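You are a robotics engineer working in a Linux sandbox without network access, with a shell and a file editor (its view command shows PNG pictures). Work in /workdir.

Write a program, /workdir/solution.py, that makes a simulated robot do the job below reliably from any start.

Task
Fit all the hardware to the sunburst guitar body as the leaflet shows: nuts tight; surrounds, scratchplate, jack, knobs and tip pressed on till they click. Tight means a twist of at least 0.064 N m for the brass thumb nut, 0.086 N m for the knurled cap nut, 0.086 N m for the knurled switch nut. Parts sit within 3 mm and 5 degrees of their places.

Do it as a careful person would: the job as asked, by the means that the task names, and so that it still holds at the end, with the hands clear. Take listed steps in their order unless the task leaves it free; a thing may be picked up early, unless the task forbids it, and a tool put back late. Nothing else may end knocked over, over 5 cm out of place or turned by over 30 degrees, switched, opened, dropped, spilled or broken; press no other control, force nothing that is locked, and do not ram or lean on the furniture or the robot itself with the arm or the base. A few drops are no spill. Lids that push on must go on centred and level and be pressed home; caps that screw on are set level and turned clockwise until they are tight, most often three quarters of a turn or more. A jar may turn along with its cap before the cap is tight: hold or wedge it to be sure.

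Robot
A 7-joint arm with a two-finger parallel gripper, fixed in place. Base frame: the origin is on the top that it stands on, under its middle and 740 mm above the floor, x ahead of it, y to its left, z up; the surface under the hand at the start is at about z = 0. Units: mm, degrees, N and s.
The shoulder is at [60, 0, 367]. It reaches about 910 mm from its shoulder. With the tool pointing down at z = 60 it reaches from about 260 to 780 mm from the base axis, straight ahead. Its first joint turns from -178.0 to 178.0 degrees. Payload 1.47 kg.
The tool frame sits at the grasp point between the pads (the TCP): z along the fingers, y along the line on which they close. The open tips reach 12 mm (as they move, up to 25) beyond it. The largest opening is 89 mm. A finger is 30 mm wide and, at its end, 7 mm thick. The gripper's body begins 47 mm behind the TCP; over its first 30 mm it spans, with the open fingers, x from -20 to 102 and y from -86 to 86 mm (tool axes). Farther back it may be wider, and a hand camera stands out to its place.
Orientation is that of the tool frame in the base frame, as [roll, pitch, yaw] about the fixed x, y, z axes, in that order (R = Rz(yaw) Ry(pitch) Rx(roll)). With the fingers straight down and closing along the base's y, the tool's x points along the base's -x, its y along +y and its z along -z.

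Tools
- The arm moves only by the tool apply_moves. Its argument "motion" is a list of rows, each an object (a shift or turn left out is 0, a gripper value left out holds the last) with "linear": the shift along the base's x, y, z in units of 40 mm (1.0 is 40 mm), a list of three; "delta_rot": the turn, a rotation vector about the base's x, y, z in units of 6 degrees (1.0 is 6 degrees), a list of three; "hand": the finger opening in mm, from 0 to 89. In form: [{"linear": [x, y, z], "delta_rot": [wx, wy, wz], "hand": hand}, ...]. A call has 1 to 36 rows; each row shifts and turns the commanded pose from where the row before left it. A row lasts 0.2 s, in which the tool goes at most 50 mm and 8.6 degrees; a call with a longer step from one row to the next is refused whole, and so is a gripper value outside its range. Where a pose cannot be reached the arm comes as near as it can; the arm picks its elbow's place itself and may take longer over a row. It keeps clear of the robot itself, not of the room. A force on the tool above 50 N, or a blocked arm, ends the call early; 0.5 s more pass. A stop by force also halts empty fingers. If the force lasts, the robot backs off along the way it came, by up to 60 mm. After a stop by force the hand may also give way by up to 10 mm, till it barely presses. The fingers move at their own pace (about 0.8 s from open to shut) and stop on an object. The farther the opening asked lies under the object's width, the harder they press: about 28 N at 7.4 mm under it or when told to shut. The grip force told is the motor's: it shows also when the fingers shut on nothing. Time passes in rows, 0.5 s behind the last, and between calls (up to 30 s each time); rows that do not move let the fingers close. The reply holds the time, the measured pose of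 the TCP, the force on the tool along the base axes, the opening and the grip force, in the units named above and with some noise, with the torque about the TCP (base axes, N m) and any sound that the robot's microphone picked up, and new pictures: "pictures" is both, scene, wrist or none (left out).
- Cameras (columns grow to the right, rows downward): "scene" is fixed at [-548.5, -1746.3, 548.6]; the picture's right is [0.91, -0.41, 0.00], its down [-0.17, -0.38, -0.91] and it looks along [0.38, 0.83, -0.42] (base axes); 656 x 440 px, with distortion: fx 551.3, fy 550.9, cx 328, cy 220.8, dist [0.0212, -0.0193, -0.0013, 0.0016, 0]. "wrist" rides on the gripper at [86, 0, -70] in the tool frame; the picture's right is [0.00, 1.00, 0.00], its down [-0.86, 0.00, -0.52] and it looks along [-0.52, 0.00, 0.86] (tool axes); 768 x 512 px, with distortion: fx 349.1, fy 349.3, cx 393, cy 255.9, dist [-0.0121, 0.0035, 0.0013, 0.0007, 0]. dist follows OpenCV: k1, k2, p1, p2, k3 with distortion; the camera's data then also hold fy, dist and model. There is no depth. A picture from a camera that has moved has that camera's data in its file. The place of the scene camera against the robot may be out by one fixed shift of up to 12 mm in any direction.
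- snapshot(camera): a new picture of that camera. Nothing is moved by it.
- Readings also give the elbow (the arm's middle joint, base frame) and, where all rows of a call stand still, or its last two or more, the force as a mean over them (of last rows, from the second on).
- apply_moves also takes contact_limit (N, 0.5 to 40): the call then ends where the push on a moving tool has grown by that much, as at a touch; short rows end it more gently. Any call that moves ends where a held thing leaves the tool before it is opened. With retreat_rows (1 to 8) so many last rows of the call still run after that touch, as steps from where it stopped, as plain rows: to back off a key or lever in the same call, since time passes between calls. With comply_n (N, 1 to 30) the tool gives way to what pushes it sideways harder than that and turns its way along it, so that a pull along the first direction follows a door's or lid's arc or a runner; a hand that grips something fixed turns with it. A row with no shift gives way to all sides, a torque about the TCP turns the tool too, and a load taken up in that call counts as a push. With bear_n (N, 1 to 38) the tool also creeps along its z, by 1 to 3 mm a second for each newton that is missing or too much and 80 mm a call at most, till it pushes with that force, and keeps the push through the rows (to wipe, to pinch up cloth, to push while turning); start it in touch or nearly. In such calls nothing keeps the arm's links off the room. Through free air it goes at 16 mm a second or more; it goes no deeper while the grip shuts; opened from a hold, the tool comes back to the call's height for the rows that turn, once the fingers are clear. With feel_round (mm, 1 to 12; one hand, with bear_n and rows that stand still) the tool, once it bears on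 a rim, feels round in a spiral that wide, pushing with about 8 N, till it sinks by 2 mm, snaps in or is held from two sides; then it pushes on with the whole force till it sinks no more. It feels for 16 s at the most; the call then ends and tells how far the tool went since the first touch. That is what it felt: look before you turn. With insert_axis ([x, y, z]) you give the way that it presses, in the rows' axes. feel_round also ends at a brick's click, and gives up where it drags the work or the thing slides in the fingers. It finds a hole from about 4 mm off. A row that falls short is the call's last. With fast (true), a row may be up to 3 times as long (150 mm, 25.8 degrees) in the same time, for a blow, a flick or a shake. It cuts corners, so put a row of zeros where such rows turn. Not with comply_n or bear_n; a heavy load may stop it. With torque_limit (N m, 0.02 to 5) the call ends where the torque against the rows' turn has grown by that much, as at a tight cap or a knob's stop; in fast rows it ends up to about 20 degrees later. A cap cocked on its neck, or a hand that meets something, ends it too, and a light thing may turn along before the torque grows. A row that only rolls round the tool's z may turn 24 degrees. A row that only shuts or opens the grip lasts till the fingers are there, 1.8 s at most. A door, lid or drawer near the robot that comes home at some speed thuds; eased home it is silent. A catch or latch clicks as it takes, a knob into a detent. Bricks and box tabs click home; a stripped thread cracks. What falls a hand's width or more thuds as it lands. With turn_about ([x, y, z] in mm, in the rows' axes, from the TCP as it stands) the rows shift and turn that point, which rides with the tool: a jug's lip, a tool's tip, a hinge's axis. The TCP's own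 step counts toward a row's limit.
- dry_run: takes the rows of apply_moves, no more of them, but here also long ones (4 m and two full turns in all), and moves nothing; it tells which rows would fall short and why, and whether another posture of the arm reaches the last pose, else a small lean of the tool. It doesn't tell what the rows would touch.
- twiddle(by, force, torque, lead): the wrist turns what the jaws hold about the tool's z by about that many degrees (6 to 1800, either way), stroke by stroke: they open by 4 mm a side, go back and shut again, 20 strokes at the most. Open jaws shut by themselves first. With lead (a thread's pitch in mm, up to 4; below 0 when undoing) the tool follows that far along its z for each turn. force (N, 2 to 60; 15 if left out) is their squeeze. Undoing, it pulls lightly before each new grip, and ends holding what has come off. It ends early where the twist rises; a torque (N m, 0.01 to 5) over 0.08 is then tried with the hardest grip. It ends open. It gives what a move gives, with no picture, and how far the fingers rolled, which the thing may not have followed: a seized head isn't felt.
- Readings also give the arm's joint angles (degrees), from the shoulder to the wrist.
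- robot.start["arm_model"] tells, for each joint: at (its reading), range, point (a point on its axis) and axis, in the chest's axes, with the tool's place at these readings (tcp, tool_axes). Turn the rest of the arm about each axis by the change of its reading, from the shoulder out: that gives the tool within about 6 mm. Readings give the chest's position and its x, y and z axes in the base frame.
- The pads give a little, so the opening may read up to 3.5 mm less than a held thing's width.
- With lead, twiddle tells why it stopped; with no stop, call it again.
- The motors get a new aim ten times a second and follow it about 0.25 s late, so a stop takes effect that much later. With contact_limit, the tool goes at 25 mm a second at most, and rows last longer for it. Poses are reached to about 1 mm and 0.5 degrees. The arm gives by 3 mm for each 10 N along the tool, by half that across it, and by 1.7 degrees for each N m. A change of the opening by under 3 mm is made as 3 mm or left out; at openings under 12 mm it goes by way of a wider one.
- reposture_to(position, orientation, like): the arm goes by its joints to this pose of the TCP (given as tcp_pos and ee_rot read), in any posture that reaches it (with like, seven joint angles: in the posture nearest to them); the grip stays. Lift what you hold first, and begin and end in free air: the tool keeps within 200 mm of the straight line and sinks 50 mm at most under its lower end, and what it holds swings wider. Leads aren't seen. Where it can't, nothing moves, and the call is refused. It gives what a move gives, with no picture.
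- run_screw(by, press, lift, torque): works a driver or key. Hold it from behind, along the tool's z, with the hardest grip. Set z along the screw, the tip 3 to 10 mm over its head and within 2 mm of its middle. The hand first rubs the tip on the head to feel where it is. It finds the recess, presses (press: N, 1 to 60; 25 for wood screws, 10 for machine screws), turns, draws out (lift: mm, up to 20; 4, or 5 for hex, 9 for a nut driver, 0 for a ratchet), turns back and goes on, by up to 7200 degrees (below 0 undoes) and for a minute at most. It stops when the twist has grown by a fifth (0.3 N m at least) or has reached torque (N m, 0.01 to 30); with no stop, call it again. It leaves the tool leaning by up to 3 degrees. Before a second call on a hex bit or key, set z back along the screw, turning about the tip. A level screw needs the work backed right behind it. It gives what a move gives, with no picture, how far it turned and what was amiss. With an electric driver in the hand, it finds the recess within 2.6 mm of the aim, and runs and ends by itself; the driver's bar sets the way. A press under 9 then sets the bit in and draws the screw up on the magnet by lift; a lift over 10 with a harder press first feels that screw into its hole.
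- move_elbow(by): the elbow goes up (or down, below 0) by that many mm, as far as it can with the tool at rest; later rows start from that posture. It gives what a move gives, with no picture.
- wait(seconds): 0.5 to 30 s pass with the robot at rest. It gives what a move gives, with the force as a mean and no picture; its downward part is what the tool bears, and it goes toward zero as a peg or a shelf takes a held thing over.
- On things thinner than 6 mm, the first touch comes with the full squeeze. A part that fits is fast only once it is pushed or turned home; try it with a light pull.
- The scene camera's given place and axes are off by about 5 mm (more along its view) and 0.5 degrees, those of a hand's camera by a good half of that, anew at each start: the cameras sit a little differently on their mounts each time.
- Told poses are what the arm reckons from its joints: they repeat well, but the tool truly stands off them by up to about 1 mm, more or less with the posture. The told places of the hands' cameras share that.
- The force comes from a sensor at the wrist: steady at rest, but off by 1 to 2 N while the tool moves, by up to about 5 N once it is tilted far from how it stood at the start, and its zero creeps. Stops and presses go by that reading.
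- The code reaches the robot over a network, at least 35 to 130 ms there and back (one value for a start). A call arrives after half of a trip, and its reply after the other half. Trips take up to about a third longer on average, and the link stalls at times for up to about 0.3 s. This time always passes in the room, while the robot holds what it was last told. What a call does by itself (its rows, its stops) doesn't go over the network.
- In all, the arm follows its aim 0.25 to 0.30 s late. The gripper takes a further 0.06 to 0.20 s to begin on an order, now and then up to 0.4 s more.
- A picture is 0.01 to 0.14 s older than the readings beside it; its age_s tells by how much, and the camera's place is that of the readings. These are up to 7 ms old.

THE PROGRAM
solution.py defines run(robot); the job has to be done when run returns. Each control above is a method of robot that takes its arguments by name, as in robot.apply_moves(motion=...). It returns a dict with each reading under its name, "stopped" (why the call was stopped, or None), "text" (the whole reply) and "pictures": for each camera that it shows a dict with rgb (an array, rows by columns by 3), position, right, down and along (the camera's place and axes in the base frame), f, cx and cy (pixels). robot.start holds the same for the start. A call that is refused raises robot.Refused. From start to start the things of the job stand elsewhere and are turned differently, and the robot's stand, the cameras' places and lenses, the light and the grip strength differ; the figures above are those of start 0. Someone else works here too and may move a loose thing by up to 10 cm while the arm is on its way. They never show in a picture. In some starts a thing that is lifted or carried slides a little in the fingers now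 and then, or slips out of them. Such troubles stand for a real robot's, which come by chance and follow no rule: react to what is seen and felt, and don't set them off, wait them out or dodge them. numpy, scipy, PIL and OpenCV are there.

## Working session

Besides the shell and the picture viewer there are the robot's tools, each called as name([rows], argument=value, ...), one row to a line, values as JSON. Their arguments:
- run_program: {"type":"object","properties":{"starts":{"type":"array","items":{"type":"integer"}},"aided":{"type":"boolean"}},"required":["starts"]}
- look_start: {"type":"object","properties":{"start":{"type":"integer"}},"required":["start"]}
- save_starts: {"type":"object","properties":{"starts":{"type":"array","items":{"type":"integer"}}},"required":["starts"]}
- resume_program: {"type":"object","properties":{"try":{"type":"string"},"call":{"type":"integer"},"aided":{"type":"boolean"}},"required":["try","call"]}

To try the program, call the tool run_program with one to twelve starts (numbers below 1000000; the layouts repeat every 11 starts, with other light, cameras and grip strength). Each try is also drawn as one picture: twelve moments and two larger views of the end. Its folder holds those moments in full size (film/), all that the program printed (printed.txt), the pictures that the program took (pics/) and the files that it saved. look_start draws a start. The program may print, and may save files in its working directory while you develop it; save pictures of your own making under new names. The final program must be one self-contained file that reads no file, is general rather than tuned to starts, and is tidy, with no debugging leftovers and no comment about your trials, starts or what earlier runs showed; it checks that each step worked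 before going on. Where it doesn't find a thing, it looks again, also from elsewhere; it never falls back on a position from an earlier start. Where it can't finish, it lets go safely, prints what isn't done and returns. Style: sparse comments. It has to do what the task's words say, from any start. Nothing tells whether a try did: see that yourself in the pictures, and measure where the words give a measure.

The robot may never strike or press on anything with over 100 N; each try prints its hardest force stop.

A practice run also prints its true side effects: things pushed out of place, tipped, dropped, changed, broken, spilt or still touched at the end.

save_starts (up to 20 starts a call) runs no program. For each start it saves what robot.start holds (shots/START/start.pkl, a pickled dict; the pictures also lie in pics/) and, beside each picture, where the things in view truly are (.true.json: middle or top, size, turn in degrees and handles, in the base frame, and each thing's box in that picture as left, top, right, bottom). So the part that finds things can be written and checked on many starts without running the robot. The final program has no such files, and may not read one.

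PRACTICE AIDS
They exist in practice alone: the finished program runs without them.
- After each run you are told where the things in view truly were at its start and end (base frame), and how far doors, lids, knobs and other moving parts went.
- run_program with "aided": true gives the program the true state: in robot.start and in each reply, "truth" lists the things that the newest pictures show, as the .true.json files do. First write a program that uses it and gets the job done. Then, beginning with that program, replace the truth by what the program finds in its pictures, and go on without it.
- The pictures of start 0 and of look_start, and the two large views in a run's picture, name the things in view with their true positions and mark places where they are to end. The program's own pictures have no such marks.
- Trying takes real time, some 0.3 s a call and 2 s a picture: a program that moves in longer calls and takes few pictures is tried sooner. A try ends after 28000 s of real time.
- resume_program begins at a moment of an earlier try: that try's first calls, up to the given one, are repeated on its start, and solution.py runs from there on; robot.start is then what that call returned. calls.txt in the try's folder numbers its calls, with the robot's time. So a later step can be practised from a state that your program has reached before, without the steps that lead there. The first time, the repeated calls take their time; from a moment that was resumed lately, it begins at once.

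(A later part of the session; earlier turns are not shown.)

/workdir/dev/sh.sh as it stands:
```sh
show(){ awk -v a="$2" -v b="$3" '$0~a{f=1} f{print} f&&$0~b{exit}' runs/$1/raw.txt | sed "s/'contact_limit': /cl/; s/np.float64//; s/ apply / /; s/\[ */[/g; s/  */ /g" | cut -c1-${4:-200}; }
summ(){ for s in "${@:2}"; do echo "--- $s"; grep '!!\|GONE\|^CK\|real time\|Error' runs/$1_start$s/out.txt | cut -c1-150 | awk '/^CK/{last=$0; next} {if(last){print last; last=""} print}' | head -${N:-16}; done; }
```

```bash
cd /workdir; cat src/i_hand.py; cat src/j_job.py
```

```text
# ---------------------------------------------------------------- taking, carrying and laying down

class Handler(Planner):
    nudges = 0

    def go(self, way):
        arm = self.arm
        if not self.travel(way.top, way.joints) or (np.abs(arm.joints - way.joints).max() > 15 and self.leeway(arm.joints, way.poses) < -12):
            self.dead_ends.append(way.joints)
            self.check_grip()
            raise Setback('the way is barred')
        self.check_grip()

    def descend(self, way, goal, force=4., beyond=0.):
        """Follows the way to a goal near its own, or till it meets something; tells how far above the goal it ends."""
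        arm = self.arm
        poses = [Pose(pose.p + goal.p - way.goal.p, goal.R) for pose in way.poses[1:-1]]
        if arm.pose.p[2] > goal.p[2] + 12:
            poses.append(goal.shifted(Z * 9))
        if not poses or arm.move(*poses, stride=5, contact_limit=force + 2):
            arm.touch(goal.shifted(-Z * beyond), force)
        return arm.pose.p[2] - goal.p[2]

    def leave(self, way):
        """Goes back along the way, from wherever on it the tool is. What doesn't come along is let go."""
        arm, here = self.arm, self.arm.pose
        offset = (here.p - way.goal.p) * [1, 1, 0] * (norm((here.p - way.goal.p)[:2]) < 12)
        poses = [Pose(pose.p + offset, here.R) for pose in way.poses[-2::-1] if pose.p[2] > here.p[2] - 1]
        if not poses or arm.move(*poses, stride=5, contact_limit=8):
            return self.check_grip()
        self.check_grip()
        held = self.held
        if held:
            self.lose()
            arm.hand(way.opening)
        arm.lift(way.top.p[2], 25)
        if held:
            raise Setback(f'the {held.kind.name} is stuck')

    def take(self, part, grip, way):
        arm, width = self.arm, part.kind.band.width
        arm.hand(grip.opening)
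        self.go(way)
        view, others = arm.look(), [(other.shape, other.pose) for other in self.things(part)]
        if len(view.outline(part.shape, part.pose, others)[0]) > 25:
            pose, score = fit(part.shape, part.pose, [view], (7, 5, 3, 2), PLANAR, others, (1.,) * 6)
            if score < 0.5 * part.score or norm(pose.p - part.pose.p) > 4:
                raise Setback(f'the {part.kind.name} is no longer there')
            part.pose = pose
        goal = grip.on(part)
        if self.descend(way, goal, beyond=1.5 * (part.kind.tips[0] < 0 and part.pose.tilt < 1)) > max(grip.bite - 2, 2):
            self.leave(way)
            raise Setback(f'the fingers met something above the {part.kind.name}')
        miss = goal.local(arm.pose.p) * [1, 0, 1]
        arm.hand(width - 8)
        if not width - 5 < arm.width < width + 3.5:
            arm.hand(grip.opening)
            self.leave(way)
            raise Setback(f'the fingers missed the {part.kind.name}')
        self.loose.remove(part)
        self.held = Part(part.kind, grip.tool.inv().shifted(-miss))
        self.leave(way)

    def lay(self, lean):
        """Lays the held part on a free place. One that is set on its edge there falls over as the fingers draw back."""
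        arm, held = self.arm, self.held
        part = Part(held.kind, arm.pose @ held.pose)
        way = self.way_to_spot(part, held.pose, lean)
        if not way:
            raise GiveUp(f'there is no room for the {held.kind.name}')
        self.go(way)
        self.descend(way, way.goal, 3, beyond=3)
        self.check_grip()
        part.pose, part.merit, self.held = arm.pose @ held.pose, SURE, None
        self.loose.append(part)
        arm.hand(way.opening)
        if held.kind.righting == SIDEWAYS:
            arm.touch(arm.pose.shifted(unit(part.pose.R @ X * [1, 1, 0]) * 24 + Z * 3), 8)
        elif lean > LEANS[1]:
            arm.touch(arm.pose.shifted(-50 * arm.pose.axis), 8, 5)
        arm.lift(way.top.p[2])

    def nudge(self, part):
        """Draws a part a little way toward the open under the shut fingertips."""
        arm, skin, cloud = self.arm, part.skin, self.cloud(part.centre, 330, part)
        top, standing = skin[skin[:, 2] > skin[:, 2].max() - 1.5].mean(0), cKDTree(cloud[cloud[:, 2] > part.foot + 2, :2])

        def room(step):
            return sum(np.minimum(standing.query(skin[::5, :2] + step[:2] * share)[0], 12).mean() for share in (0.25, 0.5, 0.75, 1))

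        steps = sorted((turn(Z, side) @ X * 40 for side in range(0, 360, 30)), key=room, reverse=True)
        for step, roll in itertools.product(steps[self.nudges % 3:], (0, 45, -45, 90, -90)):
            start = Pose(top + Z * reach(0), pointing(azimuth(top) + roll))
            way = (all(finger_room(start.shifted(step * share / 4), finger_boxes(0), cloud)[0] > 2 for share in range(5))
                   and self.hand_gap(start.shifted(step), 0, cloud, -20) > 4 and self.way_down(start, 0, cloud))
            if way:
                self.nudges, self.lost = self.nudges + 1, part.centre
                self.loose.remove(part)
                self.fallen.append(part.kind.upright)
                arm.hand(0)
                self.go(way)
                self.descend(way, start, 2, beyond=3)
                arm.touch(arm.pose.shifted(step - Z * 1.5), 9)
                return arm.lift(way.top.p[2])

    def shift(self, *parts):
        """Lays the first of these parts that can be gripped on a free place, as upright as can be."""
        for part in parts:
            if self.plan_shift(part):
                part = part if part is self.seen else self.inspect(part)
                plan = part and self.plan_shift(part)
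                if not plan:
                    raise Setback('a part has moved')
                self.take(part, *plan)
                return self.lay(plan[0].lean)
        self.nudge(parts[0])
        raise Setback(f'the fingers have no room at the {parts[0].kind.name}')

    def fetch(self, seat):
        """Takes a part for the seat in a plain grip, and gives the way to the seat. What hinders is laid aside first."""
        misfits, self.sought = 0, seat.kind
        for count in range(8):
            part = self.locate(seat.kind)
            riders, grip = self.riders(part), None
            for grip, way in itertools.islice(() if riders or part.kind.righting else self.picks(part, True), 12):
                onward = self.way_to_seat(seat, grip.tool)
                if onward:
                    self.take(part, grip, way)
                    return onward
            misfits += bool(grip)
            self.shifts = count + 2 * misfits
            if misfits == 3:
                raise OutOfReach(f'the place of the {seat.kind.name} is out of reach')
            self.shift(*riders or [part] + self.neighbours(part))
        raise Setback(f'the {seat.kind.name} does not lie right')

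    def see_held(self, view):
        """Finds how the part sits in the fingers; tells whether that is still about as it was taken."""
        held, tool = self.held, self.arm.pose
        free = np.kron(np.eye(2), tool.R.T)[[0, 1, 2, 4, 5] if held.kind.period else [0, 1, 2]]
        slides = [(0 * Z, 1)] + [(Z * z, 1.3) for z in (3, 6, 9)] + [(X * x, 1.1) for x in (-6, 6) if held.kind.period]
        found = [(*fit(held.shape, tool @ held.pose.shifted(slide), [view], (6, 4, 3, 2, 2), free, stiffness=(2, 2, 12, 15, 15, 15)), doubt)
                 for slide, doubt in slides]
        pose, score, _ = max(found, key=lambda fitted: fitted[1] / fitted[2])
        held.pose, held.score = tool.inv() @ pose, score
        return score > 0.15


# ---------------------------------------------------------------- fitting a part

class Fitter(Handler):
    tried, clicks = None, 0

    def aim(self, seat, spin):
        """Looks at the seat and the held part; gives the tool's pose with the part on its seat."""
        view = self.arm.look()
        self.check_grip()
        if not self.see_held(view):
            raise Setback(f'the {seat.kind.name} has turned in the fingers')
        self.sight(view, seat.place.p, [(self.held.shape, self.arm.pose @ self.held.pose)])
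        return self.body @ seat.place @ spin @ self.held.pose.inv()

    def insert(self, seat, way):
        """Lowers the held part till its seat has taken it; gives the tool's pose with the part right home."""
        arm, blocks = self.arm, self.arm.blocks
        self.go(way)
        self.tried, self.clicks = seat, arm.clicks
        spin = ((self.body @ seat.place).inv() @ way.goal @ self.held.pose).yaw
        spin = flat(0, 0, 0, round(spin / (seat.kind.period or 1)) * (seat.kind.period or 1))
        for attempt in range(3):
            arm.touch(self.aim(seat, spin).shifted(Z * (seat.entry + 16)), 8, 5)
            home = self.aim(seat, spin)
            if arm.touch(home.shifted(Z * (seat.entry + 5)), 6, 4):
                arm.touch(home.shifted(Z * (seat.drop or -1.5)))
            self.check_grip()
            loose = not (seat.thread or seat.spots or attempt == 2)
            if arm.blocks == blocks and seat.entry + 4 > arm.pose.p[2] - home.p[2] > max(seat.drop + 2.5, 0 if loose else seat.entry - 6):
                arm.feel()
                self.check_grip()
            height = arm.pose.p[2] - home.p[2]
            if height < (seat.drop + 3 if loose else max(seat.entry - 4.5, 0.6 * seat.entry)):
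                return home
            if seat.thread and arm.blocks == blocks and height < seat.entry + 4 and self.start_thread():
                return home
            self.leave(way)
            if arm.blocks > blocks:
                raise OutOfReach(f'the arm is blocked at the place of the {seat.kind.name}')
        raise Setback(f'the {seat.kind.name} does not go onto its seat')

    def start_thread(self):
        """Turns the held nut a little under a light push; tells whether it then stands a light pull."""
        self.arm.grind(4, -45)
        return not self.arm.touch(self.arm.pose.shifted(Z * 5), 3)

    def screw(self, seat, home):
        """Turns the nut in strokes about the yaw of the tool's home pose, till two in a row find it tight."""
        arm, (pitch, torque), width, tight = self.arm, seat.thread, seat.kind.band.width, 0
        low, yaw = vec(*home.p[:2], TOP + seat.place.p[2] + seat.kind.tips[0] + reach(width)), facing(home.R)[0]
        for _ in range(round((seat.drop / pitch + 5) * 180 / seat.sweep)):
            tight = (tight + 1) * arm.twist(max(wrap(facing(arm.pose.R)[0] - yaw) + seat.sweep, 20), pitch, torque)
            if tight == 2 or arm.width < width + 2:
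                break
            miss = low - arm.pose.p
            arm.move(Pose(arm.pose.p + miss * (np.abs(miss) > (1.5, 1.5, 0.8)), pointing(yaw + seat.sweep)))
        return tight == 2

    def reject(self, seat, way):
        """A nut that turns without end and comes off at a light pull is the wrong way up. It is laid aside as such."""
        arm, kind = self.arm, seat.kind
        arm.hand(kind.band.width - 8)
        nut = arm.pose.inv() @ Pose((*arm.pose.p[:2], TOP + seat.place.p[2] + kind.shape.high[2]), turn(Y, 180))
        if abs(arm.width - kind.band.width) < 3.5 and arm.touch(arm.pose.shifted(Z * 8), 3):
            self.held, self.tried, self.lost = Part(kind, nut), None, None
            self.fallen.append(kind)
            self.leave(way)
            self.lay(0)
            raise Setback(f'the {kind.name} does not take the thread')

    def press(self, seat, spot, insist):
        """Presses on the part with the fingertips, harder by stages. The full force waits till it has little way to go."""
        arm, clicks = self.arm, self.arm.clicks
        way = self.way_to_press(self.body(spot), seat.opening)
        if way:
            arm.hand(seat.opening)
            self.go(way)
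            if self.descend(way, way.goal.shifted(Z * seat.drop), beyond=seat.drop + 3) > -2.3:
                for force in (16, 27, 38):
                    if arm.clicks == clicks and (force < 30 or insist or arm.pose.p[2] < way.goal.p[2] + 3):
                        arm.touch(arm.pose.shifted(-Z * (6 + force / 2.5)), force - np.clip(arm.force[2], 0, 10), 0.8)
            self.leave(way)

    def regrip(self, seat, way, home, height):
        """Brings the fingers back round a part that sits that high on its seat."""
        self.arm.hand(way.opening)
        self.go(way)
        self.descend(way, home.shifted(Z * max(height, seat.drop * (not seat.thread))))

    def look_at_seat(self, seat):
        self.arm.hand(89)
        return self.look_round(self.body(seat.place.p), 165, (-60, 0, 60), 40) or [self.arm.look()]

    def gap(self, seat, doubtful=False):
        """How far above its place the part is seen to sit; None if it isn't seen there. In doubt its colours count too."""
        views = self.look_at_seat(seat) if doubtful else [self.arm.look()]
        self.sight(views[0], seat.place.p, [(seat.kind.shape, self.body @ seat.place)])
        shape, others = Group([(seat.kind.shape, seat.place)]), [(shape, self.body @ pose) for shape, pose in self.mounted()]
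        while True:
            found = [fit(shape, self.body.shifted(Z * z), views, (4, 3, 2), np.eye(6)[[2]], others) for z in np.arange(-2, seat.entry + 2, 2.)]
            pose, score = max(found, key=lambda fitted: fitted[1])
            if doubtful:
                score -= min(off_colour(Part(seat.kind, pose @ seat.place), views, self.white), 0.15) + 0.1 * (pose.p[2] < TOP - 4)
            if views[1:] or (score > 0.25 and pose.p[2] < TOP + 2):
                return pose.p[2] - TOP if score > 0.2 else None
            views += self.look_at_seat(seat)

    def way_to_bare_seat(self, seat, body):
        """The way to the seat with any plain grip."""
        kind, band = seat.kind, seat.kind.band
        middle = band.line[0] * [1, 1, 0] + Z * (kind.tips[1] + reach(band.width))
        tools = (Pose(middle + turn(Z, side) @ X * slide, pointing(side))
                 for side in band.sides[:2 if kind.period == 360 else 1] for slide in dict.fromkeys((0, band.slide, -band.slide)))
        return next(filter(None, (self.way_to_seat(seat, tool, body) for tool in tools)), None)

    def rediscover(self, seat):
        """After a setback the part may sit on its seat already. Gives its height there and the way to it, or None."""
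        tried, self.tried = self.tried, None
        near = [part for part in self.loose if part.kind is seat.kind and norm((part.centre - self.body(seat.place.p))[:2]) < 8]
        if tried is seat and (near or seat.kind in self.missing()):
            height, way = self.gap(seat, True), self.way_to_bare_seat(seat, self.body)
            if way and height is not None and (height < 2.5 or seat.thread or seat.spots):
                self.loose = [part for part in self.loose if part not in near]
                return height, way
        return None

    def mount(self, seat):
        arm, found = self.arm, self.rediscover(seat)
        if found:
            height, way = found
            home, attempts = way.goal.shifted(-Z * seat.drop), range(1, 5)
        else:
            height, way, attempts = 0., self.fetch(seat), range(4)
            home = self.insert(seat, way)
        self.held, self.lost, clicks = None, self.body(seat.place.p), self.clicks
        for attempt in attempts:
            if attempt and seat.sweep:
                self.regrip(seat, way, home, height)
            tight = seat.thread and self.screw(seat, home)
            if seat.thread and seat.kind.two_faced and not tight:
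                self.reject(seat, way)
            if seat.sweep and seat.spots and arm.clicks == clicks and (attempt or arm.pose.p[2] > home.p[2] + seat.drop + 2):
                arm.hand(0)
                arm.grind(13, seat.sweep, -seat.sweep, seat.sweep, 0)
            if seat.sweep or not attempt:
                arm.hand(way.opening)
                self.leave(way)
            if seat.spots and (arm.clicks == clicks or height > 2.5):
                self.press(seat, seat.spots[attempt % len(seat.spots)], attempt > 1)
            fast, height = tight or arm.clicks > clicks, self.gap(seat)
            if height is None and not fast:
                break
            if (height is None or height < 2.5) and (fast or not (seat.thread or seat.clicks)):
                self.lost = None
                return self.fitted.append(seat)
            if attempt == 4 and seat.clicks and height < 1.5:
                print(f'The {seat.kind.name} is seen to be home, but no click was heard.')
                self.lost = None
                return self.fitted.append(seat)
            if not (seat.thread or seat.spots):
                break
        raise Setback(f'the {seat.kind.name} is not home and fast')


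# ---------------------------------------------------------------- the job

class Job(Fitter):
    def __init__(self, arm):
        super().__init__(arm)
        self.dragged, self.barred = 0., []

    def reachable(self, seat, body):
        """Whether the part could be fitted with the guitar lying so. What is pressed has to be over the mat."""
        body = body.shifted(3 * unit((SHOULDER - body(seat.place.p)) * [1, 1, 0]))
        for point in map(body, seat.spots[:1]):
            if self.frame.local(point)[0] < MAT[:, 0].min() + 10 or not self.way_to_press(point, seat.opening, body):
                return False
        return bool(self.way_to_bare_seat(seat, body))

    def make_room(self, seat):
        """Slides the guitar along its length where the robot is in its own way at this seat, if possible once for the next few."""
        @functools.cache
        def serves(seat, target):
            return (all(seat is not other or abs(target - there) > 15 for other, there in self.barred)
                    and self.reachable(seat, self.body.shifted(self.body.R @ X * (target - self.dragged))))

        if serves(seat, self.dragged):
            return
        targets = [target for target in sorted(range(-200, 71, 10), key=abs) if abs(target - self.dragged) > 6]
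        for count, target in itertools.product((5 if seat.kind.shape is KNOB else 3, 2, 1), targets):
            seats = SEATS[len(self.fitted):][:count]
            if (all(serves(seat, target - spare * np.sign(target)) for seat in seats for spare in (0, 30 if seat.thread else 10))
                    and self.drag(target - self.dragged)):
                return
        if not self.reachable(seat, self.body):
            raise Setback(f'the place of the {seat.kind.name} is out of reach')

    def drag(self, distance):
        """Slides the guitar by the tailpiece or, till that is on, by a cavity; tells whether there was a way to do so."""
        arm, step = self.arm, self.body.R @ X * distance
        skin = self.body(np.vstack([BODY_SKIN[::3]] + [pose(shape.skin[::3]) for shape, pose in self.mounted()]))
        swept = cKDTree(np.vstack([skin + step * share for share in np.linspace(0, 1, 2 + int(abs(distance) / 12))]))
        if swept.query(np.vstack([self.fixed] + [thing.skin for thing in self.things() if not thing.kind]))[0].min() < 3:
            return False
        bare = all(seat.kind.shape is not TAILPIECE for seat in self.fitted)
        grasp, opening, lean, play = (vec(0, 0, -8), 20, 18, 2.5) if bare else (vec(-90, 0, 5.5), 30, 0, 0)
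        handle, moved, ahead = self.body(grasp), self.body.shifted(step), unit(step)
        for yaw in sorted(self.body.yaw + vec(90, -90), key=lambda yaw: abs(wrap(yaw - azimuth(handle)))):
            R = pointing(yaw, -lean if abs(wrap(yaw - azimuth(handle))) < 90 else lean)
            start = Pose(handle - R @ Z * reach(18), R)
            end = start.shifted(step)
            way = self.way_down(start, opening, self.cloud(start.p, 330))
            back = self.way_down(end, opening, self.cloud(end.p, 330, body=moved))
            if way and back and all(self.hand_gap(start.shifted(step * share / 8), opening, self.fixed, 0) > 4 for share in range(8)):
                way.joints = self.stance(*way.poses, end, back.top)
                if way.joints is not None:
                    break
        else:
            return False
        self.sought = None
        for _ in range(5):
            blocking = [part for part in self.loose if swept.query(part.skin)[0].min() < 12]
            if blocking:
                self.shift(*blocking)
        arm.hand(opening)
        self.go(way)
        self.sight(arm.look(), grasp)
        before = self.body
        start = start.shifted(before(grasp) - handle)
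        if self.descend(way, start) < 3:
            if bare:
                arm.haul(step + ahead * play)
                arm.move(arm.pose.shifted(-ahead * play))
            else:
                arm.hand(0)
                if 14 < arm.width < 21:
                    arm.haul(step)
                arm.hand(opening)
        self.body = before.shifted(ahead * ((arm.pose.p - start.p) @ ahead))
        arm.lift(max(way.top.p[2], back.top.p[2]))
        self.spot_guitar()
        gone = before.local(self.body.p)[0]
        self.dragged += gone
        if abs(gone - distance) > 10:
            raise Setback('the guitar did not slide')
        return True

    def recover(self):
        """Frees the hand after a setback, and looks for the guitar and for what may have been lost."""
        if self.held:
            self.lay(np.clip(facing(self.held.pose.inv().R)[1], *LEANS))
        self.spot_guitar()
        if self.lost is not None:
            point, self.lost = self.lost * [1, 1, 0], None
            self.look_about(point, 130)

    def persist(self, step):
        """Tries a step till it works."""
        reason, self.dead_ends = None, []
        for _ in range(10):
            try:
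                if reason:
                    self.recover()
                return step()
            except (Setback, self.arm.robot.Refused) as setback:
                reason = setback
        raise GiveUp(reason)

    def fit_next(self):
        seat = SEATS[len(self.fitted)]
        self.make_room(seat)
        try:
            self.mount(seat)
        except OutOfReach:
            self.barred.append((seat, self.dragged))
            raise

    def slide_back(self):
        if abs(self.dragged) > 25 and not self.drag(-self.dragged):
            raise GiveUp('there is no way to slide the guitar back')

    def work(self):
        self.find_guitar()
        self.take_stock()
        while len(self.fitted) < len(SEATS):
            self.persist(self.fit_next)

    def let_go(self):
        """Lays down what is still held: on a free place or, failing that, right below the hand."""
        if self.held:
            with contextlib.suppress(GiveUp):
                self.persist(self.recover)
        if self.held:
            self.arm.touch(self.arm.pose.shifted(-Z * self.arm.pose.p[2]), 3)
            self.arm.hand(self.arm.width + 18)
            self.held = None


def run(robot):
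    job = Job(Arm(robot))
    for stage in (job.work, job.let_go, lambda: job.persist(job.slide_back), lambda: job.arm.lift(260)):
        try:
            stage()
        except (GiveUp, Setback, robot.Refused) as reason:
            print(f'Stopped: {reason}.')
    undone = [seat.kind.name for seat in SEATS[len(job.fitted):]]
    print('Not fitted: ' + ', '.join(undone) + '.' if undone else 'All the hardware is fitted.')
```

```bash
cd /workdir; . dev/sh.sh; grep -n "nudge tailpiece 1 \|nudge tip 10\|nudge tip 11" -B7 runs/036_start61/raw.txt | sed "s/'contact_limit': /cl/; s/np.float64//; s/ apply / /; s/\[ */[/g; s/  */ /g" | cut -c1-260; cat src/h_grips.py
```

```text
307-## inspect v81 tailpiece ROLL0 [205.5 1.7 12. ] t0 s0.54 [true-est [-0.2 -0.8 0. ] t90]
308-268 t568 1 0.0 -> [226.1 -6.8 35.2] [179.8 18.9 -68.7] F [-1.1 -0.5 -0.3] Mz -0.07 w 0.0 [9 8 19 160 58 19 40]
309-269 t570 repos 0 -> [206.6 1.8 70.3] [-180. 0. 36.3] F [-0.1 -0.3 0.3] Mz -0.01 w 0.0 [34 -3 2 164 0 18 0]
310-270 t573 13 [-0. 0.2 -61.2] {cl4} -> [206.8 1.7 8.9] [-180. -0.1 36.1] F [-1. 0. 0.2] Mz -0.02 w 0.0 [34 14 1 162 -3 3 2]
311-271 t575 6 [-0.1 0.4 -11.8] {cl2} -> [206.6 2.2 0.4] [180. 0.1 35.6] F [-0.6 -0.3 0.1] Mz -0.01 w 0.0 stopped in row 6: CONTACT [35 17 0 162 -3 2 3]
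312-272 t580 21 [0. -40. -1.5] {cl9} -> [234.4 -25.9 -1.7] [180. 0. 35.6] F [-0.3 -0.2 0.3] Mz -0.01 w 0.0 [28 16 0 166 -5 -1 -2]
313-273 t584 15 [0. 0. 71.8] {cl15.0} -> [234.3 -26.4 69.9] [180. 0. 35.6] F [-0.5 -0.5 0.3] Mz -0.01 w 0.0 [25 -6 5 168 2 18 -7]
314:## nudge tailpiece 1 at [205.5 1.7 12. ]
--
958-## inspect v231 tip [261.4 -70.8 6.3] t87 s0.48 [true-est [-0.6 -0.2 -0.3] t90]
959-825 t1839 1 0.0 -> [253.6 -64.5 31.3] [-179.9 9. 95.3] F [0.1 0. -0.1] Mz 0.0 w 0.0 [57 3 -34 169 -32 13 -42]
960-826 t1841 repos 0 -> [261.4 -70.4 45.9] [-179.8 0. 110.7] F [-0.8 0.4 -0.1] Mz 0.0 w 0.0 [22 -4 -1 174 0 10 -90]
961-827 t1843 10 [-0.2 0. -46. ] {cl4} -> [261.5 -70.3 0.2] [179.7 0.1 110.1] F [-0.7 -0.5 0.4] Mz 0.01 w 0.0 [21 14 0 172 1 -5 -90]
962-828 t1845 7 [-0.4 0. -12.3] {cl2} -> [261. -71.3 -9.1] [179.8 0.1 110.6] F [-0.6 -0.6 0.1] Mz 0.01 w 0.0 stopped in row 7: CONTACT [21 17 0 171 0 -8 -90]
963-829 t1850 21 [34.6 20. -1.5] {cl9} -> [270. -32.4 -11.3] [179.8 0.1 110.6] F [-0.2 -0.5 0.1] Mz 0.01 w 0.0 [22 19 0 164 1 -3 -89]
964-830 t1853 12 [0. 0. 57.2] {cl15.0} -> [269.5 -32.9 46.4] [-179.9 0. 110.7] F [-0.5 -0.3 -0.3] Mz 0.0 w 0.0 [22 2 0 167 0 12 -88]
965:## nudge tip 10 at [261.4 -70.8 6.3]
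--
998-## inspect v242 tip [262.4 -67.2 6.1] t88 s0.51 [true-est [-0.2 0.5 -0.1] t90]
999-859 t1970 1 0.0 -> [254.2 -61.1 31.9] [-179.9 8.7 95.6] F [-0.3 -0.5 -0.1] Mz 0.03 w 0.0 [42 3 -20 168 -33 13 -41]
1000-860 t1972 repos 0 -> [262.4 -66.5 46.1] [-179.9 0. 65.4] F [-0.8 -0.2 -0.4] Mz 0.01 w 0.0 [22 -3 -2 173 0 10 -45]
1001-861 t1975 10 [-0.5 0.2 -46.4] {cl4} -> [261.3 -67.4 0.5] [179.8 -0.1 66. ] F [-0.6 -0.3 -0.2] Mz 0.01 w 0.0 [21 14 0 171 2 -5 -46]
1002-862 t1977 7 [0.9 0.1 -12.8] {cl2} -> [261.5 -66.9 -9.3] [179.9 -0.1 65.8] F [-0.8 -0.5 -0.2] Mz 0.01 w 0.0 stopped in row 7: CONTACT [21 17 1 170 2 -7 -46]
1003-863 t1978 21 [34.6 20. -1.5] {cl9} -> [263.2 -60.7 -9.2] [179.9 -0.1 65.8] F [-0.8 -0.5 0.5] Mz 0.01 w 0.0 stopped in row 5: CONTACT [21 17 0 169 2 -6 -46]
1004-864 t1981 11 [0. 0. 54.9] {cl15.0} -> [262.9 -61.3 45.3] [179.9 -0.1 65.8] F [-0.6 -0.5 -0.2] Mz 0.0 w 0.0 [22 -2 -2 172 0 9 -44]
1005:## nudge tip 11 at [262.4 -67.2 6.1]


# ---------------------------------------------------------------- choosing grips

LEANS = (-34, 70)
STEADY_RADIUS = 280  # nearer to the shoulder the folded arm can't turn a nut smoothly


class Grip:
    """The tool's pose in a part's frame. A skew grip turns the part by that much as it closes.

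    Where the part is to be laid down anew, lean tells how to hold the tool then.
    """

    def __init__(self, tool, opening, bite, cost, lean, skew):
        self.tool, self.opening, self.bite, self.cost, self.lean, self.skew = tool, opening, bite, cost, lean, skew

    def on(self, part):
        tool = part.pose @ self.tool
        pivot = Pose(tool([0, 0, reach(self.opening)]))
        return pivot @ Pose(R=turn(Z, self.skew)) @ pivot.inv() @ tool


class Way:
    """Poses that lead from free air to a goal, the joint angles for the first, and the opening that there is room for."""

    def __init__(self, poses, joints, opening):
        self.poses, self.joints, self.opening, self.top, self.goal = poses, joints, opening, poses[0], poses[-1]


def finger_room(tool, boxes, cloud):
    """The fingers' gap to anything, and their gap to what stands beside them."""
    points = tool.local(cloud)
    points = points[(np.abs(points - [0, 0, 5]) < [30, boxes[:, 1, 1].max() + 12, 40]).all(1)]
    return min(box_gap(points, boxes), tool(box_corners(boxes))[:, 2].min()), box_gap(points - 5 * tool.R[2], boxes)


def layings(part, side, pitch, lean):
    """Leans of the tool for laying down a part that is gripped at this turn of the tool, with their costs; upright is best."""
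    aims, most = [(pitch, min(part.kind.topple / 2, 20), 0)], LEANS[1]
    if part.kind.righting == BY_THE_ENDS:
        aims = [(pitch + (90 if side else -90), 12, 0)]
    elif part.kind.righting == END_OVER_END:
        aims, most = [(pitch + 108, 4, 0)], 75
    elif part.pose.tilt > 135 and part.kind.two_faced:
        aims, most = [(wrap(pitch + way), 4, 0) for way in (72, -72)], 75
    elif part.pose.tilt > 115:
        aims += [(wrap(pitch + quarter), 12, 12) for quarter in (90, -90)]
    options = [(np.clip(aim + off * slack, LEANS[0], most), aim, slack, cost) for aim, slack, cost in aims for off in (0, 0.6, -0.6)]
    return [(laid, cost + 5 * abs(aim - laid) / slack + abs(laid) / 30) for laid, aim, slack, cost in options
            if abs(aim - laid) <= slack] + [(lean, 25)]


def holds(part, side, pitch, lean, plain):
    """Places of the pads on the part at this turn of the tool, the firmest first: (cost, tool, bite, lean for laying)."""
    kind, band, found = part.kind, part.kind.band, []
    middle, tip, R = band.line.mean(0), reach(band.width), pointing(side, pitch)
    depths = middle[2] - np.arange(kind.tips[0], kind.tips[1] + 0.1, 0.75) if plain else np.arange(-5.25, 11, 1.25)
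    corners = box_corners(finger_boxes(band.width))
    lays = [(0, 0)] if plain else layings(part, side, pitch, lean)
    offsets, drop = (0, -4, 4, -8, 8, -12, 12), 2 if kind.topple < 40 else 7
    if kind.two_faced and part.pose.tilt > 135:
        offsets, drop = offsets + (-13, -14), 11
    ups = vec(*[pointing(0, laid)[2] for laid, _ in lays])
    for offset, depth in itertools.product(kind.pinch[1:] if plain else offsets, depths):
        tool = Pose(middle + R @ (-offset, 0, depth - tip), R)
        line = tool.local(band.line)
        bites = (tip - line[:, 2])[(np.abs(line[:, 0]) < 13.5) & (line[:, 2] < tip - 0.2)]
        length = len(bites) * norm(band.line[1] - band.line[0])
        if length > 1 and bites.max() > min(2.5, 0.55 * norm(band.line[-1] - band.line[0])):
            falls = np.zeros(1) if plain else (tool.local(part.shape.points) @ ups.T).min(0) - (corners @ ups.T).min(0)
            costs = [(cost + 0.6 * max(fall + 1, 0), laid) for (laid, cost), fall in zip(lays, falls) if fall < drop]
            if costs:
                cost, laid = min(costs)
                found.append((cost - 0.7 * min(length, 7) - min(bites.max(), 5) + 0.15 * abs(offset), tool, bites.max(), laid))
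    return sorted(found, key=lambda hold: hold[0])


def grips(part, cloud, plain):
    """Yields grips with room for the fingers, the best first. Plain grips are those for fitting it."""
    band, queue, order = part.kind.band, [], itertools.count()
    cloud = cloud[np.linalg.norm(cloud - part.centre, axis=1) < part.shape.radius + 70]
    slides = {band.slide * share * side for share in (0, 0.5, 1) + (1.4, 1.8) * (not plain) for side in (1, -1)}
    skews = (0, 12, -12, 24, -24, 36, -36) if band.slide > 5 and not plain else (0,)
    pitches = part.kind.pinch[:1] if plain else range(-180, 180, 5 if 50 < part.pose.tilt < 130 else 10)
    for side, pitch in itertools.product(band.sides, pitches):
        R = part.pose.R @ pointing(side, pitch)
        yaw, lean = facing(R)
        if LEANS[0] - 1 < lean < LEANS[1] + 1 and abs(R[2, 1]) < (0.6 if part.kind.period else 0.26):
            options = holds(part, side, pitch, lean, plain)
            for slide, skew in itertools.product(slides, skews) if options else ():
                base = abs(wrap(yaw - azimuth(part.centre))) / 70 + abs(lean) / 30 + 12 * abs(R[2, 1]) + 0.08 * abs(slide) + 0.4 * abs(skew)
                heapq.heappush(queue, (base + options[0][0], next(order), base, options, turn(Z, side) @ X * slide, skew))
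    while queue:
        _, _, base, options, *place = heapq.heappop(queue)
        if isinstance(options, Grip):
            yield options
            continue
        (shift, skew), best = place, None
        span = band.width / math.cos(math.radians(skew)) + 30 * math.tan(math.radians(abs(skew)))
        for cost, tool, bite, laid in options:
            if best and base + cost > best.cost:
                break
            for margin, extra in ((4.5, 0), (2.5, 3)):
                grip = Grip(tool.shifted(shift), span + 2 * margin, bite, base + cost + extra, laid, skew)
                if grip.opening < 89:
                    gap, beside = finger_room(grip.on(part), finger_boxes(grip.opening, band.width), cloud)
                    grip.cost += 1.5 * max(4 - beside, 0)
                    if gap > 0.55 and beside > 1.2 and (not best or grip.cost < best.cost):
                        best = grip
        if best:
            heapq.heappush(queue, (best.cost, next(order), 0, best))


class Planner(Scout):
    shifts, sought = 0, None

    def way_down(self, tool, opening, cloud, margin=4., detours=False):
        """The way to the tool's pose: straight down or, with detours, in from one side; None if there is none."""
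        boxes, bulk = hand_boxes(opening), self.bulk()
        high = cloud[cloud[:, 2] > tool.p[2] + 8]

        def free(pose):
            return (min(box_gap(pose.local(cloud), boxes), pose(box_corners(boxes))[:, 2].min()) > margin
                    and self.hand_gap(pose, opening, high, -20) > margin)

        if not free(tool) or self.stance(tool) is None:
            return None
        asides = [turn(Z, azimuth(tool.p) + side) @ X * far for far in (25, 55) for side in (0, 45, -45, 90, -90, 135, -135, 180)]
        for aside in [0 * X] + asides * detours:
            rises = (rise for rise in range(55, 200, 15) if self.hand_gap(tool.shifted(aside + Z * rise), opening, bulk) > 24)
            poses = [tool.shifted(aside + Z * next(rises, 90)), tool]
            if aside.any():
                poses[1:1] = tool.shifted(aside + Z * 28), tool.shifted(Z * 28)
            if self.easel_gap(poses[0], opening) > 22 and all(
                    free(a.shifted((b.p - a.p) * share)) for a, b in zip(poses, poses[1:]) for share in (0, 0.25, 0.5, 0.75)):
                joints = self.stance(*poses)
                if joints is not None:
                    return Way(poses, joints, opening)
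        return None

    def way_to_seat(self, seat, tool, body=None):
        """The way that brings a part to its seat, in the best of its turns. The tool's pose is given in the part's frame."""
        body, kind = body or self.body, seat.kind
        place, opening = body @ seat.place, kind.band.width + (4 if kind.name == 'battery' else 9)
        if seat.thread and norm((place.p - SHOULDER)[:2]) < STEADY_RADIUS:
            return None
        cloud, options = self.cloud(place.p, 330, body=body), []
        boxes = finger_boxes(opening, kind.band.width)
        for spin in range(0, 360, kind.period or 15):
            goal = Pose(place.p + Z * seat.drop, place.R @ turn(Z, spin)) @ tool
            sweep = [Pose(goal.p, turn(Z, a) @ goal.R) for a in np.unique(np.linspace(-1.1, 1.1, 5) * seat.sweep)]
            beside = min(finger_room(pose, boxes, cloud)[1] for pose in sweep)
            if beside > 1.2:
                options.append((abs(wrap(facing(goal.R)[0] - azimuth(place.p))) / 50 + max(5 - beside, 0), goal, sweep))
        with self.holding(Part(kind, tool.inv())):
            for _, goal, sweep in sorted(options, key=lambda option: option[0]):
                way = self.way_down(goal, opening, cloud)
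                if way and all(self.hand_gap(pose, opening, self.fixed, -20) > 5 and self.stance(pose) is not None for pose in sweep):
                    return way
        return None

    def way_to_press(self, point, opening, body=None):
        """The way that sets the fingertips on that point of the guitar; open fingers stand across the guitar."""
        body = body or self.body
        cloud = self.cloud(point, 330, body=body)
        yaws = body.yaw + np.arange(0, 360, 180 if opening else 30)
        for yaw in sorted(yaws, key=lambda yaw: abs(wrap(yaw - azimuth(point)))):
            way = self.way_down(Pose(point + Z * reach(opening), pointing(yaw)), opening, cloud)
            if way:
                return way
        return None

    def picks(self, part, plain):
        """Yields grips on the part, the best first, each with the way to it."""
        cloud = self.cloud(part.centre, 330, part)
        for grip in grips(part, cloud, plain or part.kind.righting == SIDEWAYS) if part.pose.tilt < 1 or not plain else ():
            way = self.way_down(grip.on(part), grip.opening, cloud, detours=True)
            if way:
                yield grip, way

    def clear_spots(self, part):
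        """Free places on the bench that the arm reaches with ease: near ones first, unless shifting hasn't helped so far."""
        spots = plane(self.frame, (-350, 520), (-330, 240), 0, 20).reshape(-1, 3)
        radius = np.linalg.norm((spots - SHOULDER)[:, :2], axis=1)
        spots = spots[(radius > 280) & (radius < 600) & [abs(azimuth(spot)) < 112 for spot in spots]]
        areas = [LEADS] + [LANE] * (part.kind.upright is not self.sought)
        cloud = np.vstack([self.cloud(SHOULDER, 800, part)] + [self.frame(level(inside(area, 8), 0)) for area in areas])
        room = cKDTree(cloud[:, :2]).query(spots[:, :2])[0] - part.shape.radius * (1.7 if part.kind.righting == END_OVER_END else 1)
        cost = (np.abs(np.linalg.norm(spots - part.centre, axis=1) - 100 * max(self.shifts - 1, 0)) + 12 * np.maximum(55 - room, 0)
                + 3 * np.maximum(220 - cKDTree(self.easel[:, :2]).query(spots[:, :2])[0], 0))
        return [spots[n] for n in np.argsort(cost) if room[n] > 28]

    def way_to_spot(self, part, held, lean):
        """The way for laying the part down on a free place. Held is its pose in the tool's frame."""
        width = part.kind.band.width
        with self.holding(Part(part.kind, held)):
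            for spot in self.clear_spots(part)[:80:4]:
                cloud = self.cloud(spot, 330, part)
                for roll in (90, -90, 45, -45, 0, 135, -135):
                    R = pointing(azimuth(spot) + roll, lean)
                    tool = Pose(R=turn(R @ held.R @ Y, 53 * (part.kind.righting == SIDEWAYS)) @ R)
                    laid = Part(part.kind, tool @ held)
                    lowest = min(laid.foot, tool(box_corners(finger_boxes(width)))[:, 2].min())
                    tool = tool.shifted(spot - laid.centre * [1, 1, 0] - Z * lowest)
                    way = self.way_down(tool, *(width + 6, cloud, 0) if part.kind.righting == SIDEWAYS else (width + 18, cloud, 6))
                    if way:
                        return way
        return None

    def riders(self, part):
        """The loose parts that lie on this one."""
        return [other for other in self.loose if other is not part and other.centre[2] > part.centre[2]
                and sum(part.shape.holds(part.pose.local(other.skin - Z * depth)).sum() for depth in (2, 4, 6, 9, 12)) > 8]

    def neighbours(self, part):
        tree = cKDTree(part.skin[:, :2])
        gaps = [(tree.query(other.skin[:, :2])[0].min(), other) for other in self.loose if other is not part]
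        return [other for gap, other in sorted(gaps, key=lambda pair: pair[0]) if gap < 25]

    def plan_shift(self, part):
        """A grip, and the way to it, with which the part can be laid down elsewhere."""
        picks = itertools.islice(self.picks(part, False), 30)
        return next(((grip, way) for grip, way in picks if self.way_to_spot(part, grip.tool.inv(), grip.lean)), None)
```

```bash
cd /workdir; sed -n 55,159p src/c_models.py; sed -n 95,186p src/e_arm.py
```

```text
BATTERY_BLOCK = Shape([(0, 16.5, box(44.4, 25, -1.5))], lines=[(16.5, box(12.2, 25, 14.6))])
SCRATCHPLATE = Shape([(0, 10, circle(2, *xy)) for xy in PLATE_PEGS] + [(10, 12.5, PLATE_OUTLINE)], lines=dots(12.7, 2.5, PLATE_PEGS))

PEGS = zip(itertools.product((-52, 0, 52), (78, 26, -26, -78)), (5, 8.6, 6.5, 6, 0, 6, 6, 5, 6, 8.6, 6.5, 5),
           (1.4, 5.5, 3.5, 2.6, 0, 2.6, 2.6, 1.6, 2.6, 5.5, 3.5, 1.6))
TRAY = Shape([(0, 10, box(153, 204.5)), (10, 24, circle(9.5, 0, 78))]
             + [solid for xy, collar, pin in PEGS if pin for solid in ((10, 17, circle(collar, *xy)), (17, 21, circle(pin, *xy)))],
             [(10, 24, circle(7, 0, 78))])


class Band:
    """Where the pads can hold a part: an upright line from z0 to z1, amid faces that lie across the heading."""

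    def __init__(self, width, z0, z1, across=None, at=(0, 0), slide=0):
        self.width, self.line = width, level(np.tile(at, (20, 1)), 0) + Z * np.linspace(z0, z1, 20)[:, None]
        self.sides = range(0, 360, 15) if across is None else (across - 90, across + 90)
        self.slide = slide


class Kind:
    """A sort of part. It looks the same after a turn by period (0: round), and may lie at these tilts.

    In a plain grip the fingertips reach down to a height between the two given as tips; pinch is the tool's lean
    and the part's offset on the pads. The tints bound the shares of the colour cues. A long part may fall over by these rolls.
    """

    def __init__(self, name, shape, count, band, tips, tints, period=0, tilts=(0,), rolls=(), pinch=(0, 0)):
        self.name, self.shape, self.count, self.band, self.tips, self.pinch = name, shape, count, band, tips, pinch
        self.tints, self.period, self.tilts, self.upright, self.righting = tints, period, tilts, self, None
        foot = shape.points[shape.points[:, 2] < 0.6]
        self.topple = math.degrees(math.atan2(np.abs(foot[:, :2]).max(0).min(), shape.bulk[:, 2].mean()))
        self.toppled, self.long_axis = [self.rolled(roll) for roll in rolls], (shape.high - shape.low)[:2].argmax()
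        self.two_faced = shape in (THUMB_NUT, SWITCH_NUT, WASHER)
        self.mirrors = shape in (TAILPIECE, BRIDGE, CAP_NUT, NICKEL_PICKUP, JACK_CUP, SWITCH_NUT)
        self.marks = Shape([], lines=shape.lines, spacing=1) if 180 in rolls else None

    def slants(self, fallen):
        """After a fall a round part may lean on something at any tilt."""
        return self.tilts if self.period or not fallen else (0, 25, 60, 90) + (125, 155, 180) * (not self.two_faced)

    def rolled(self, roll):
        """The kind as it lies after so much of a roll about its length, which a turn about y undoes."""
        shape = Rolled(LYING_BRIDGE if self.shape is BRIDGE else self.shape, turn(Y, -roll) @ turn(Z, self.band.sides[0] + 90))
        (_, length, height), tips = shape.high - shape.low, self.tips
        if length < 80:
            band, righting = Band(length, 1, height - 1, 90), BY_THE_ENDS
        elif roll > 120:
            band, righting = Band(self.band.width, 1, height - 1, 0, slide=6), END_OVER_END
        else:
            tips = max(9.4, height - 6) + vec(0, 0.8)
            top = shape.points[shape.points[:, 2] > tips[0], 0]
            band, righting = Band(np.ptp(top), tips[0], height, 0, (top.max() - np.ptp(top) / 2, 0), length / 5), SIDEWAYS
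        kind = Kind(self.name, shape, 0, band, tips, self.tints, 360)
        kind.upright, kind.righting = self, righting
        return kind


BY_THE_ENDS, END_OVER_END, SIDEWAYS = 1, 2, 3
PALE = dict(warm=(0, 0.2), dark=(0, 0.3), blue=(0, 0.2))
BLACK = dict(warm=(0, 0.15), dark=(0.35, 1))
GOLD = dict(warm=(0.35, 1), red=(0, 0.3))
KINDS = {kind.name: kind for kind in (
    Kind('thumb nut', THUMB_NUT, 2, Band(19.5, 0.3, 5.5), (0, 3), GOLD, tilts=(0, 22)),
    Kind('tailpiece', TAILPIECE, 1, Band(18, 1, 12, 0, slide=24), (2, 8), PALE, 180, rolls=(90,)),
    Kind('bridge', BRIDGE, 1, Band(13, 1, 10, 0, slide=24), (1.5, 6), dict(dark=(0, 0.4), blue=(0, 0.2)), 180, rolls=(90, 139, 180)),
    Kind('cap nut', CAP_NUT, 2, Band(17.8, 0.5, 9.5), (2, 6), PALE, tilts=(0, 22, 90, 180)),
    Kind('black pickup', BLACK_PICKUP, 1, Band(38, 2, 25, 0, slide=12), (17.5, 20), BLACK, 180, rolls=(90, 180)),
    Kind('nickel pickup', NICKEL_PICKUP, 1, Band(38, 2, 24, 0, slide=12), (17.5, 20), PALE, 180, rolls=(90, 180)),
    Kind('surround', SURROUND, 2, Band(46, 0.5, 7.5, 0, slide=20), (1.5, 4), PALE, 180, rolls=(180,)),
    Kind('jack', JACK_CUP, 1, Band(25.4, 13.6, 16.6), (10.5, 12.5), PALE, tilts=(0, 22, 60)),
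    Kind('battery', BATTERY_BLOCK, 1, Band(26, 1, 16, 90, slide=8), (11, 13), dict(blue=(0.2, 1)), 360, rolls=(90,)),
    Kind('scratchplate', SCRATCHPLATE, 1, Band(40.4, 10, 12.5, 90, (-35, 4.8), 3), (7, 9), PALE, 360),
    Kind('washer', WASHER, 1, Band(31.6, 0.2, 2.8), (-1.1, 1.2), BLACK, tilts=(0, 22), pinch=(12, -12.5)),
    Kind('switch nut', SWITCH_NUT, 1, Band(19.3, 0.3, 7.4), (1.5, 4.5), PALE, tilts=(0, 22)),
    Kind('gold knob', KNOB, 2, Band(24.6, 0.5, 14), (4, 9), GOLD, tilts=(0, 22, 90, 180)),
    Kind('black knob', KNOB, 2, Band(24.6, 0.5, 14), (4, 9), BLACK, tilts=(0, 22, 90, 180)),
    Kind('tip', TIP, 1, Band(11.6, 0.5, 14), (5, 9), dict(warm=(0.4, 1), red=(0.4, 1)), tilts=(0, 90, 180)))}


class Seat:
    """A part's place on the guitar. It meets its seat at the height entry, and is carried down to the height drop.

    It is then screwed on by a thread (pitch, torque), or pressed home at one of some spots with the fingers so far open.
    """

    def __init__(self, name, xy, z, entry, drop=0., thread=None, spots=(), opening=0, clicks=True):
        self.kind, self.place, self.entry, self.drop = KINDS[name], flat(*xy, z), entry, drop
        self.thread, self.opening, self.clicks = thread, opening, clicks and bool(spots)
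        self.spots = [self.place([*spot, self.kind.shape.high[2]]) for spot in spots]
        self.sweep = 75 if thread else 30 if spots and not self.kind.period else 0


MIDDLE = [(0, 0)]
SEATS = ([Seat('thumb nut', xy, 3, 21, 4, thread=(0.7, 0.1)) for xy in POSTS]
         + [Seat('tailpiece', (-90, 0), 3, 21), Seat('bridge', (-44, 0), 9, 15)]
         + [Seat('cap nut', xy, 16, 8, 6, thread=(1, 0.125)) for xy in STUDS]
         + [Seat('black pickup', PICKUPS[0], -16, 16), Seat('nickel pickup', PICKUPS[1], -16, 16)]
         + [Seat('surround', xy, 0, 10, spots=MIDDLE, opening=75) for xy in PICKUPS]
         + [Seat('jack', JACK, -13.3, 13.3, 4, spots=MIDDLE),
            Seat('battery', BATTERY, -16, 16, 6.5, spots=((0, 0), (8, 0), (-8, 0)), clicks=False),
            Seat('scratchplate', PLATE_CENTRE, -6.5, 6.5, 1, spots=((13, 5), (-22, 9), (38, 5))),
            Seat('washer', SWITCH, 0, 11, 3), Seat('switch nut', SWITCH, 2.4, 8.6, 5, thread=(1, 0.125))]
         + [Seat('gold knob', xy, 3.3, 12, spots=MIDDLE) for xy in VOLUMES]
         + [Seat('black knob', xy, 3.3, 12, spots=MIDDLE) for xy in TONES]
         + [Seat('tip', SWITCH, 14, 10, spots=MIDDLE)])
            step = slope.T @ np.linalg.solve(slope @ slope.T + 1e-3 * np.eye(len(error)), error)
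            joints = np.clip(joints + np.degrees(step) / max(1, np.abs(step).max() / 0.4), *(self.limits + [4, -4]).T)
        return None

    def posture(self, pose, swing=0.):
        """Joint angles for the pose with the elbow up and so far to the right, and the forearm little twisted; or None."""
        side, bend = azimuth(pose.p - 200 * pose.axis), np.clip(swing / 2, -60, 60)
        roll, found = np.clip(wrap(side - facing(pose.R)[0] + bend / 2), -170, 170), []
        for wrist in (55, -30):
            joints = self.solve(pose, vec(side - bend, 15 + abs(swing) / 10, bend, 120, -bend, wrist, roll), (turn(Z, side - 90) @ X, swing))
            if joints is not None and abs(joints[4]) < 125 and abs(joints[2]) < 50 + 0.7 * abs(swing):
                found.append(joints)
            if found and abs(found[-1][4]) < 80:
                break
        return min(found, key=lambda joints: abs(joints[4]), default=None)

    def links(self, joints):
        """The tool's pose and points along the middle of the arm."""
        pose, pivots, axes, _ = self.forward(joints)
        knots = vec(pivots[1], pivots[2], pivots[3], pivots[4] - 342 * axes[4], pivots[4], pivots[6] - 97 * axes[6])
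        return pose, np.vstack([np.linspace(a, b, 2 + int(norm(b - a) / 40))[1:] for a, b in zip(knots, knots[1:])])

    @staticmethod
    def rows(start, poses, stride=45., swivel=8.4):
        rows = []
        for pose in poses:
            shift, spin = pose.p - start.p, rotvec(pose.R @ start.R.T)
            count = max(1, math.ceil(norm(shift) / stride), math.ceil(norm(spin) / swivel))
            rows += [{'linear': (shift / count / 40).tolist(), 'delta_rot': (spin / count / 6).tolist()}
                     for _ in range(count)]
            start = pose
        return rows

    def move(self, *poses, stride=45., **options):
        """Goes through the poses in straight lines; tells whether it got to the last."""
        rows = self.rows(self.pose, poses, stride)
        for i in range(0, len(rows), 36):
            if self.read(self.robot.apply_moves(motion=rows[i:i + 36], **options))['stopped']:
                return False
        return norm(poses[-1].p - self.pose.p) + 2 * norm(rotvec(poses[-1].R @ self.pose.R.T)) < 8

    def rise(self, height):
        return self.move(self.pose.shifted(Z * height), stride=20)

    def lift(self, z, force=15.):
        """Goes straight up to that height, or till it meets something."""
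        self.touch(self.pose.shifted(Z * max(z - self.pose.p[2], 0)), force, 5)

    def haul(self, step):
        """Shifts the tool against a load, under which it lags behind its aim, and ends relaxed."""
        start, sent, way = self.pose.p, 0., unit(step)
        for _ in range(6):
            rest = min((start + step - self.pose.p) @ way, norm(step) + 25 - sent)
            if rest > 2:
                self.move(self.pose.shifted(way * rest), stride=5, contact_limit=36)
                sent = (self.pose.p - start) @ way if self.reply['stopped'] else sent + rest
                if norm(self.force) > 26:
                    return
        self.move(self.pose.shifted(self.pose.p - start - way * sent), stride=6)

    def hand(self, opening):
        self.read(self.robot.apply_moves(motion=[{'hand': float(np.clip(opening, 0, 89))}]))

    def touch(self, goal, force=4., stride=2.):
        """Goes slowly to the goal, or till it meets something."""
        return self.move(goal, stride=stride, contact_limit=force)

    def feel(self):
        """Feels round under the tool for a way further down."""
        self.read(self.robot.apply_moves(motion=[{}] * 3, bear_n=8, feel_round=4, insert_axis=[0, 0, -1]))

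    def grind(self, force, *angles):
        """Turns the tool to each of these angles in turn while it bears down with that force."""
        self.move(*[Pose(self.pose.p, turn(Z, a) @ self.pose.R) for a in angles], bear_n=force)

    def twist(self, degrees, pitch, torque):
        """Turns a nut clockwise; tells whether it came tight."""
        return 'twist' in (self.read(self.robot.twiddle(by=degrees, force=15, lead=pitch, torque=torque))['stopped'] or '')

    def jump(self, joints, pose):
        """Goes by the joints to a pose that these angles reach."""
        try:
            reply = self.robot.reposture_to(position=pose.p.tolist(), like=joints.tolist(),
                                            orientation=Rotation.from_matrix(pose.R).as_euler('xyz', degrees=True).tolist())
        except self.robot.Refused:
            return False
        return not self.read(reply)['stopped']

    def look(self):
        """A picture with the arm at rest."""
        picture = self.read(self.robot.apply_moves(motion=[{}], pictures='wrist'))['pictures']['wrist']
        return View(picture, self.width, self.mount)
```

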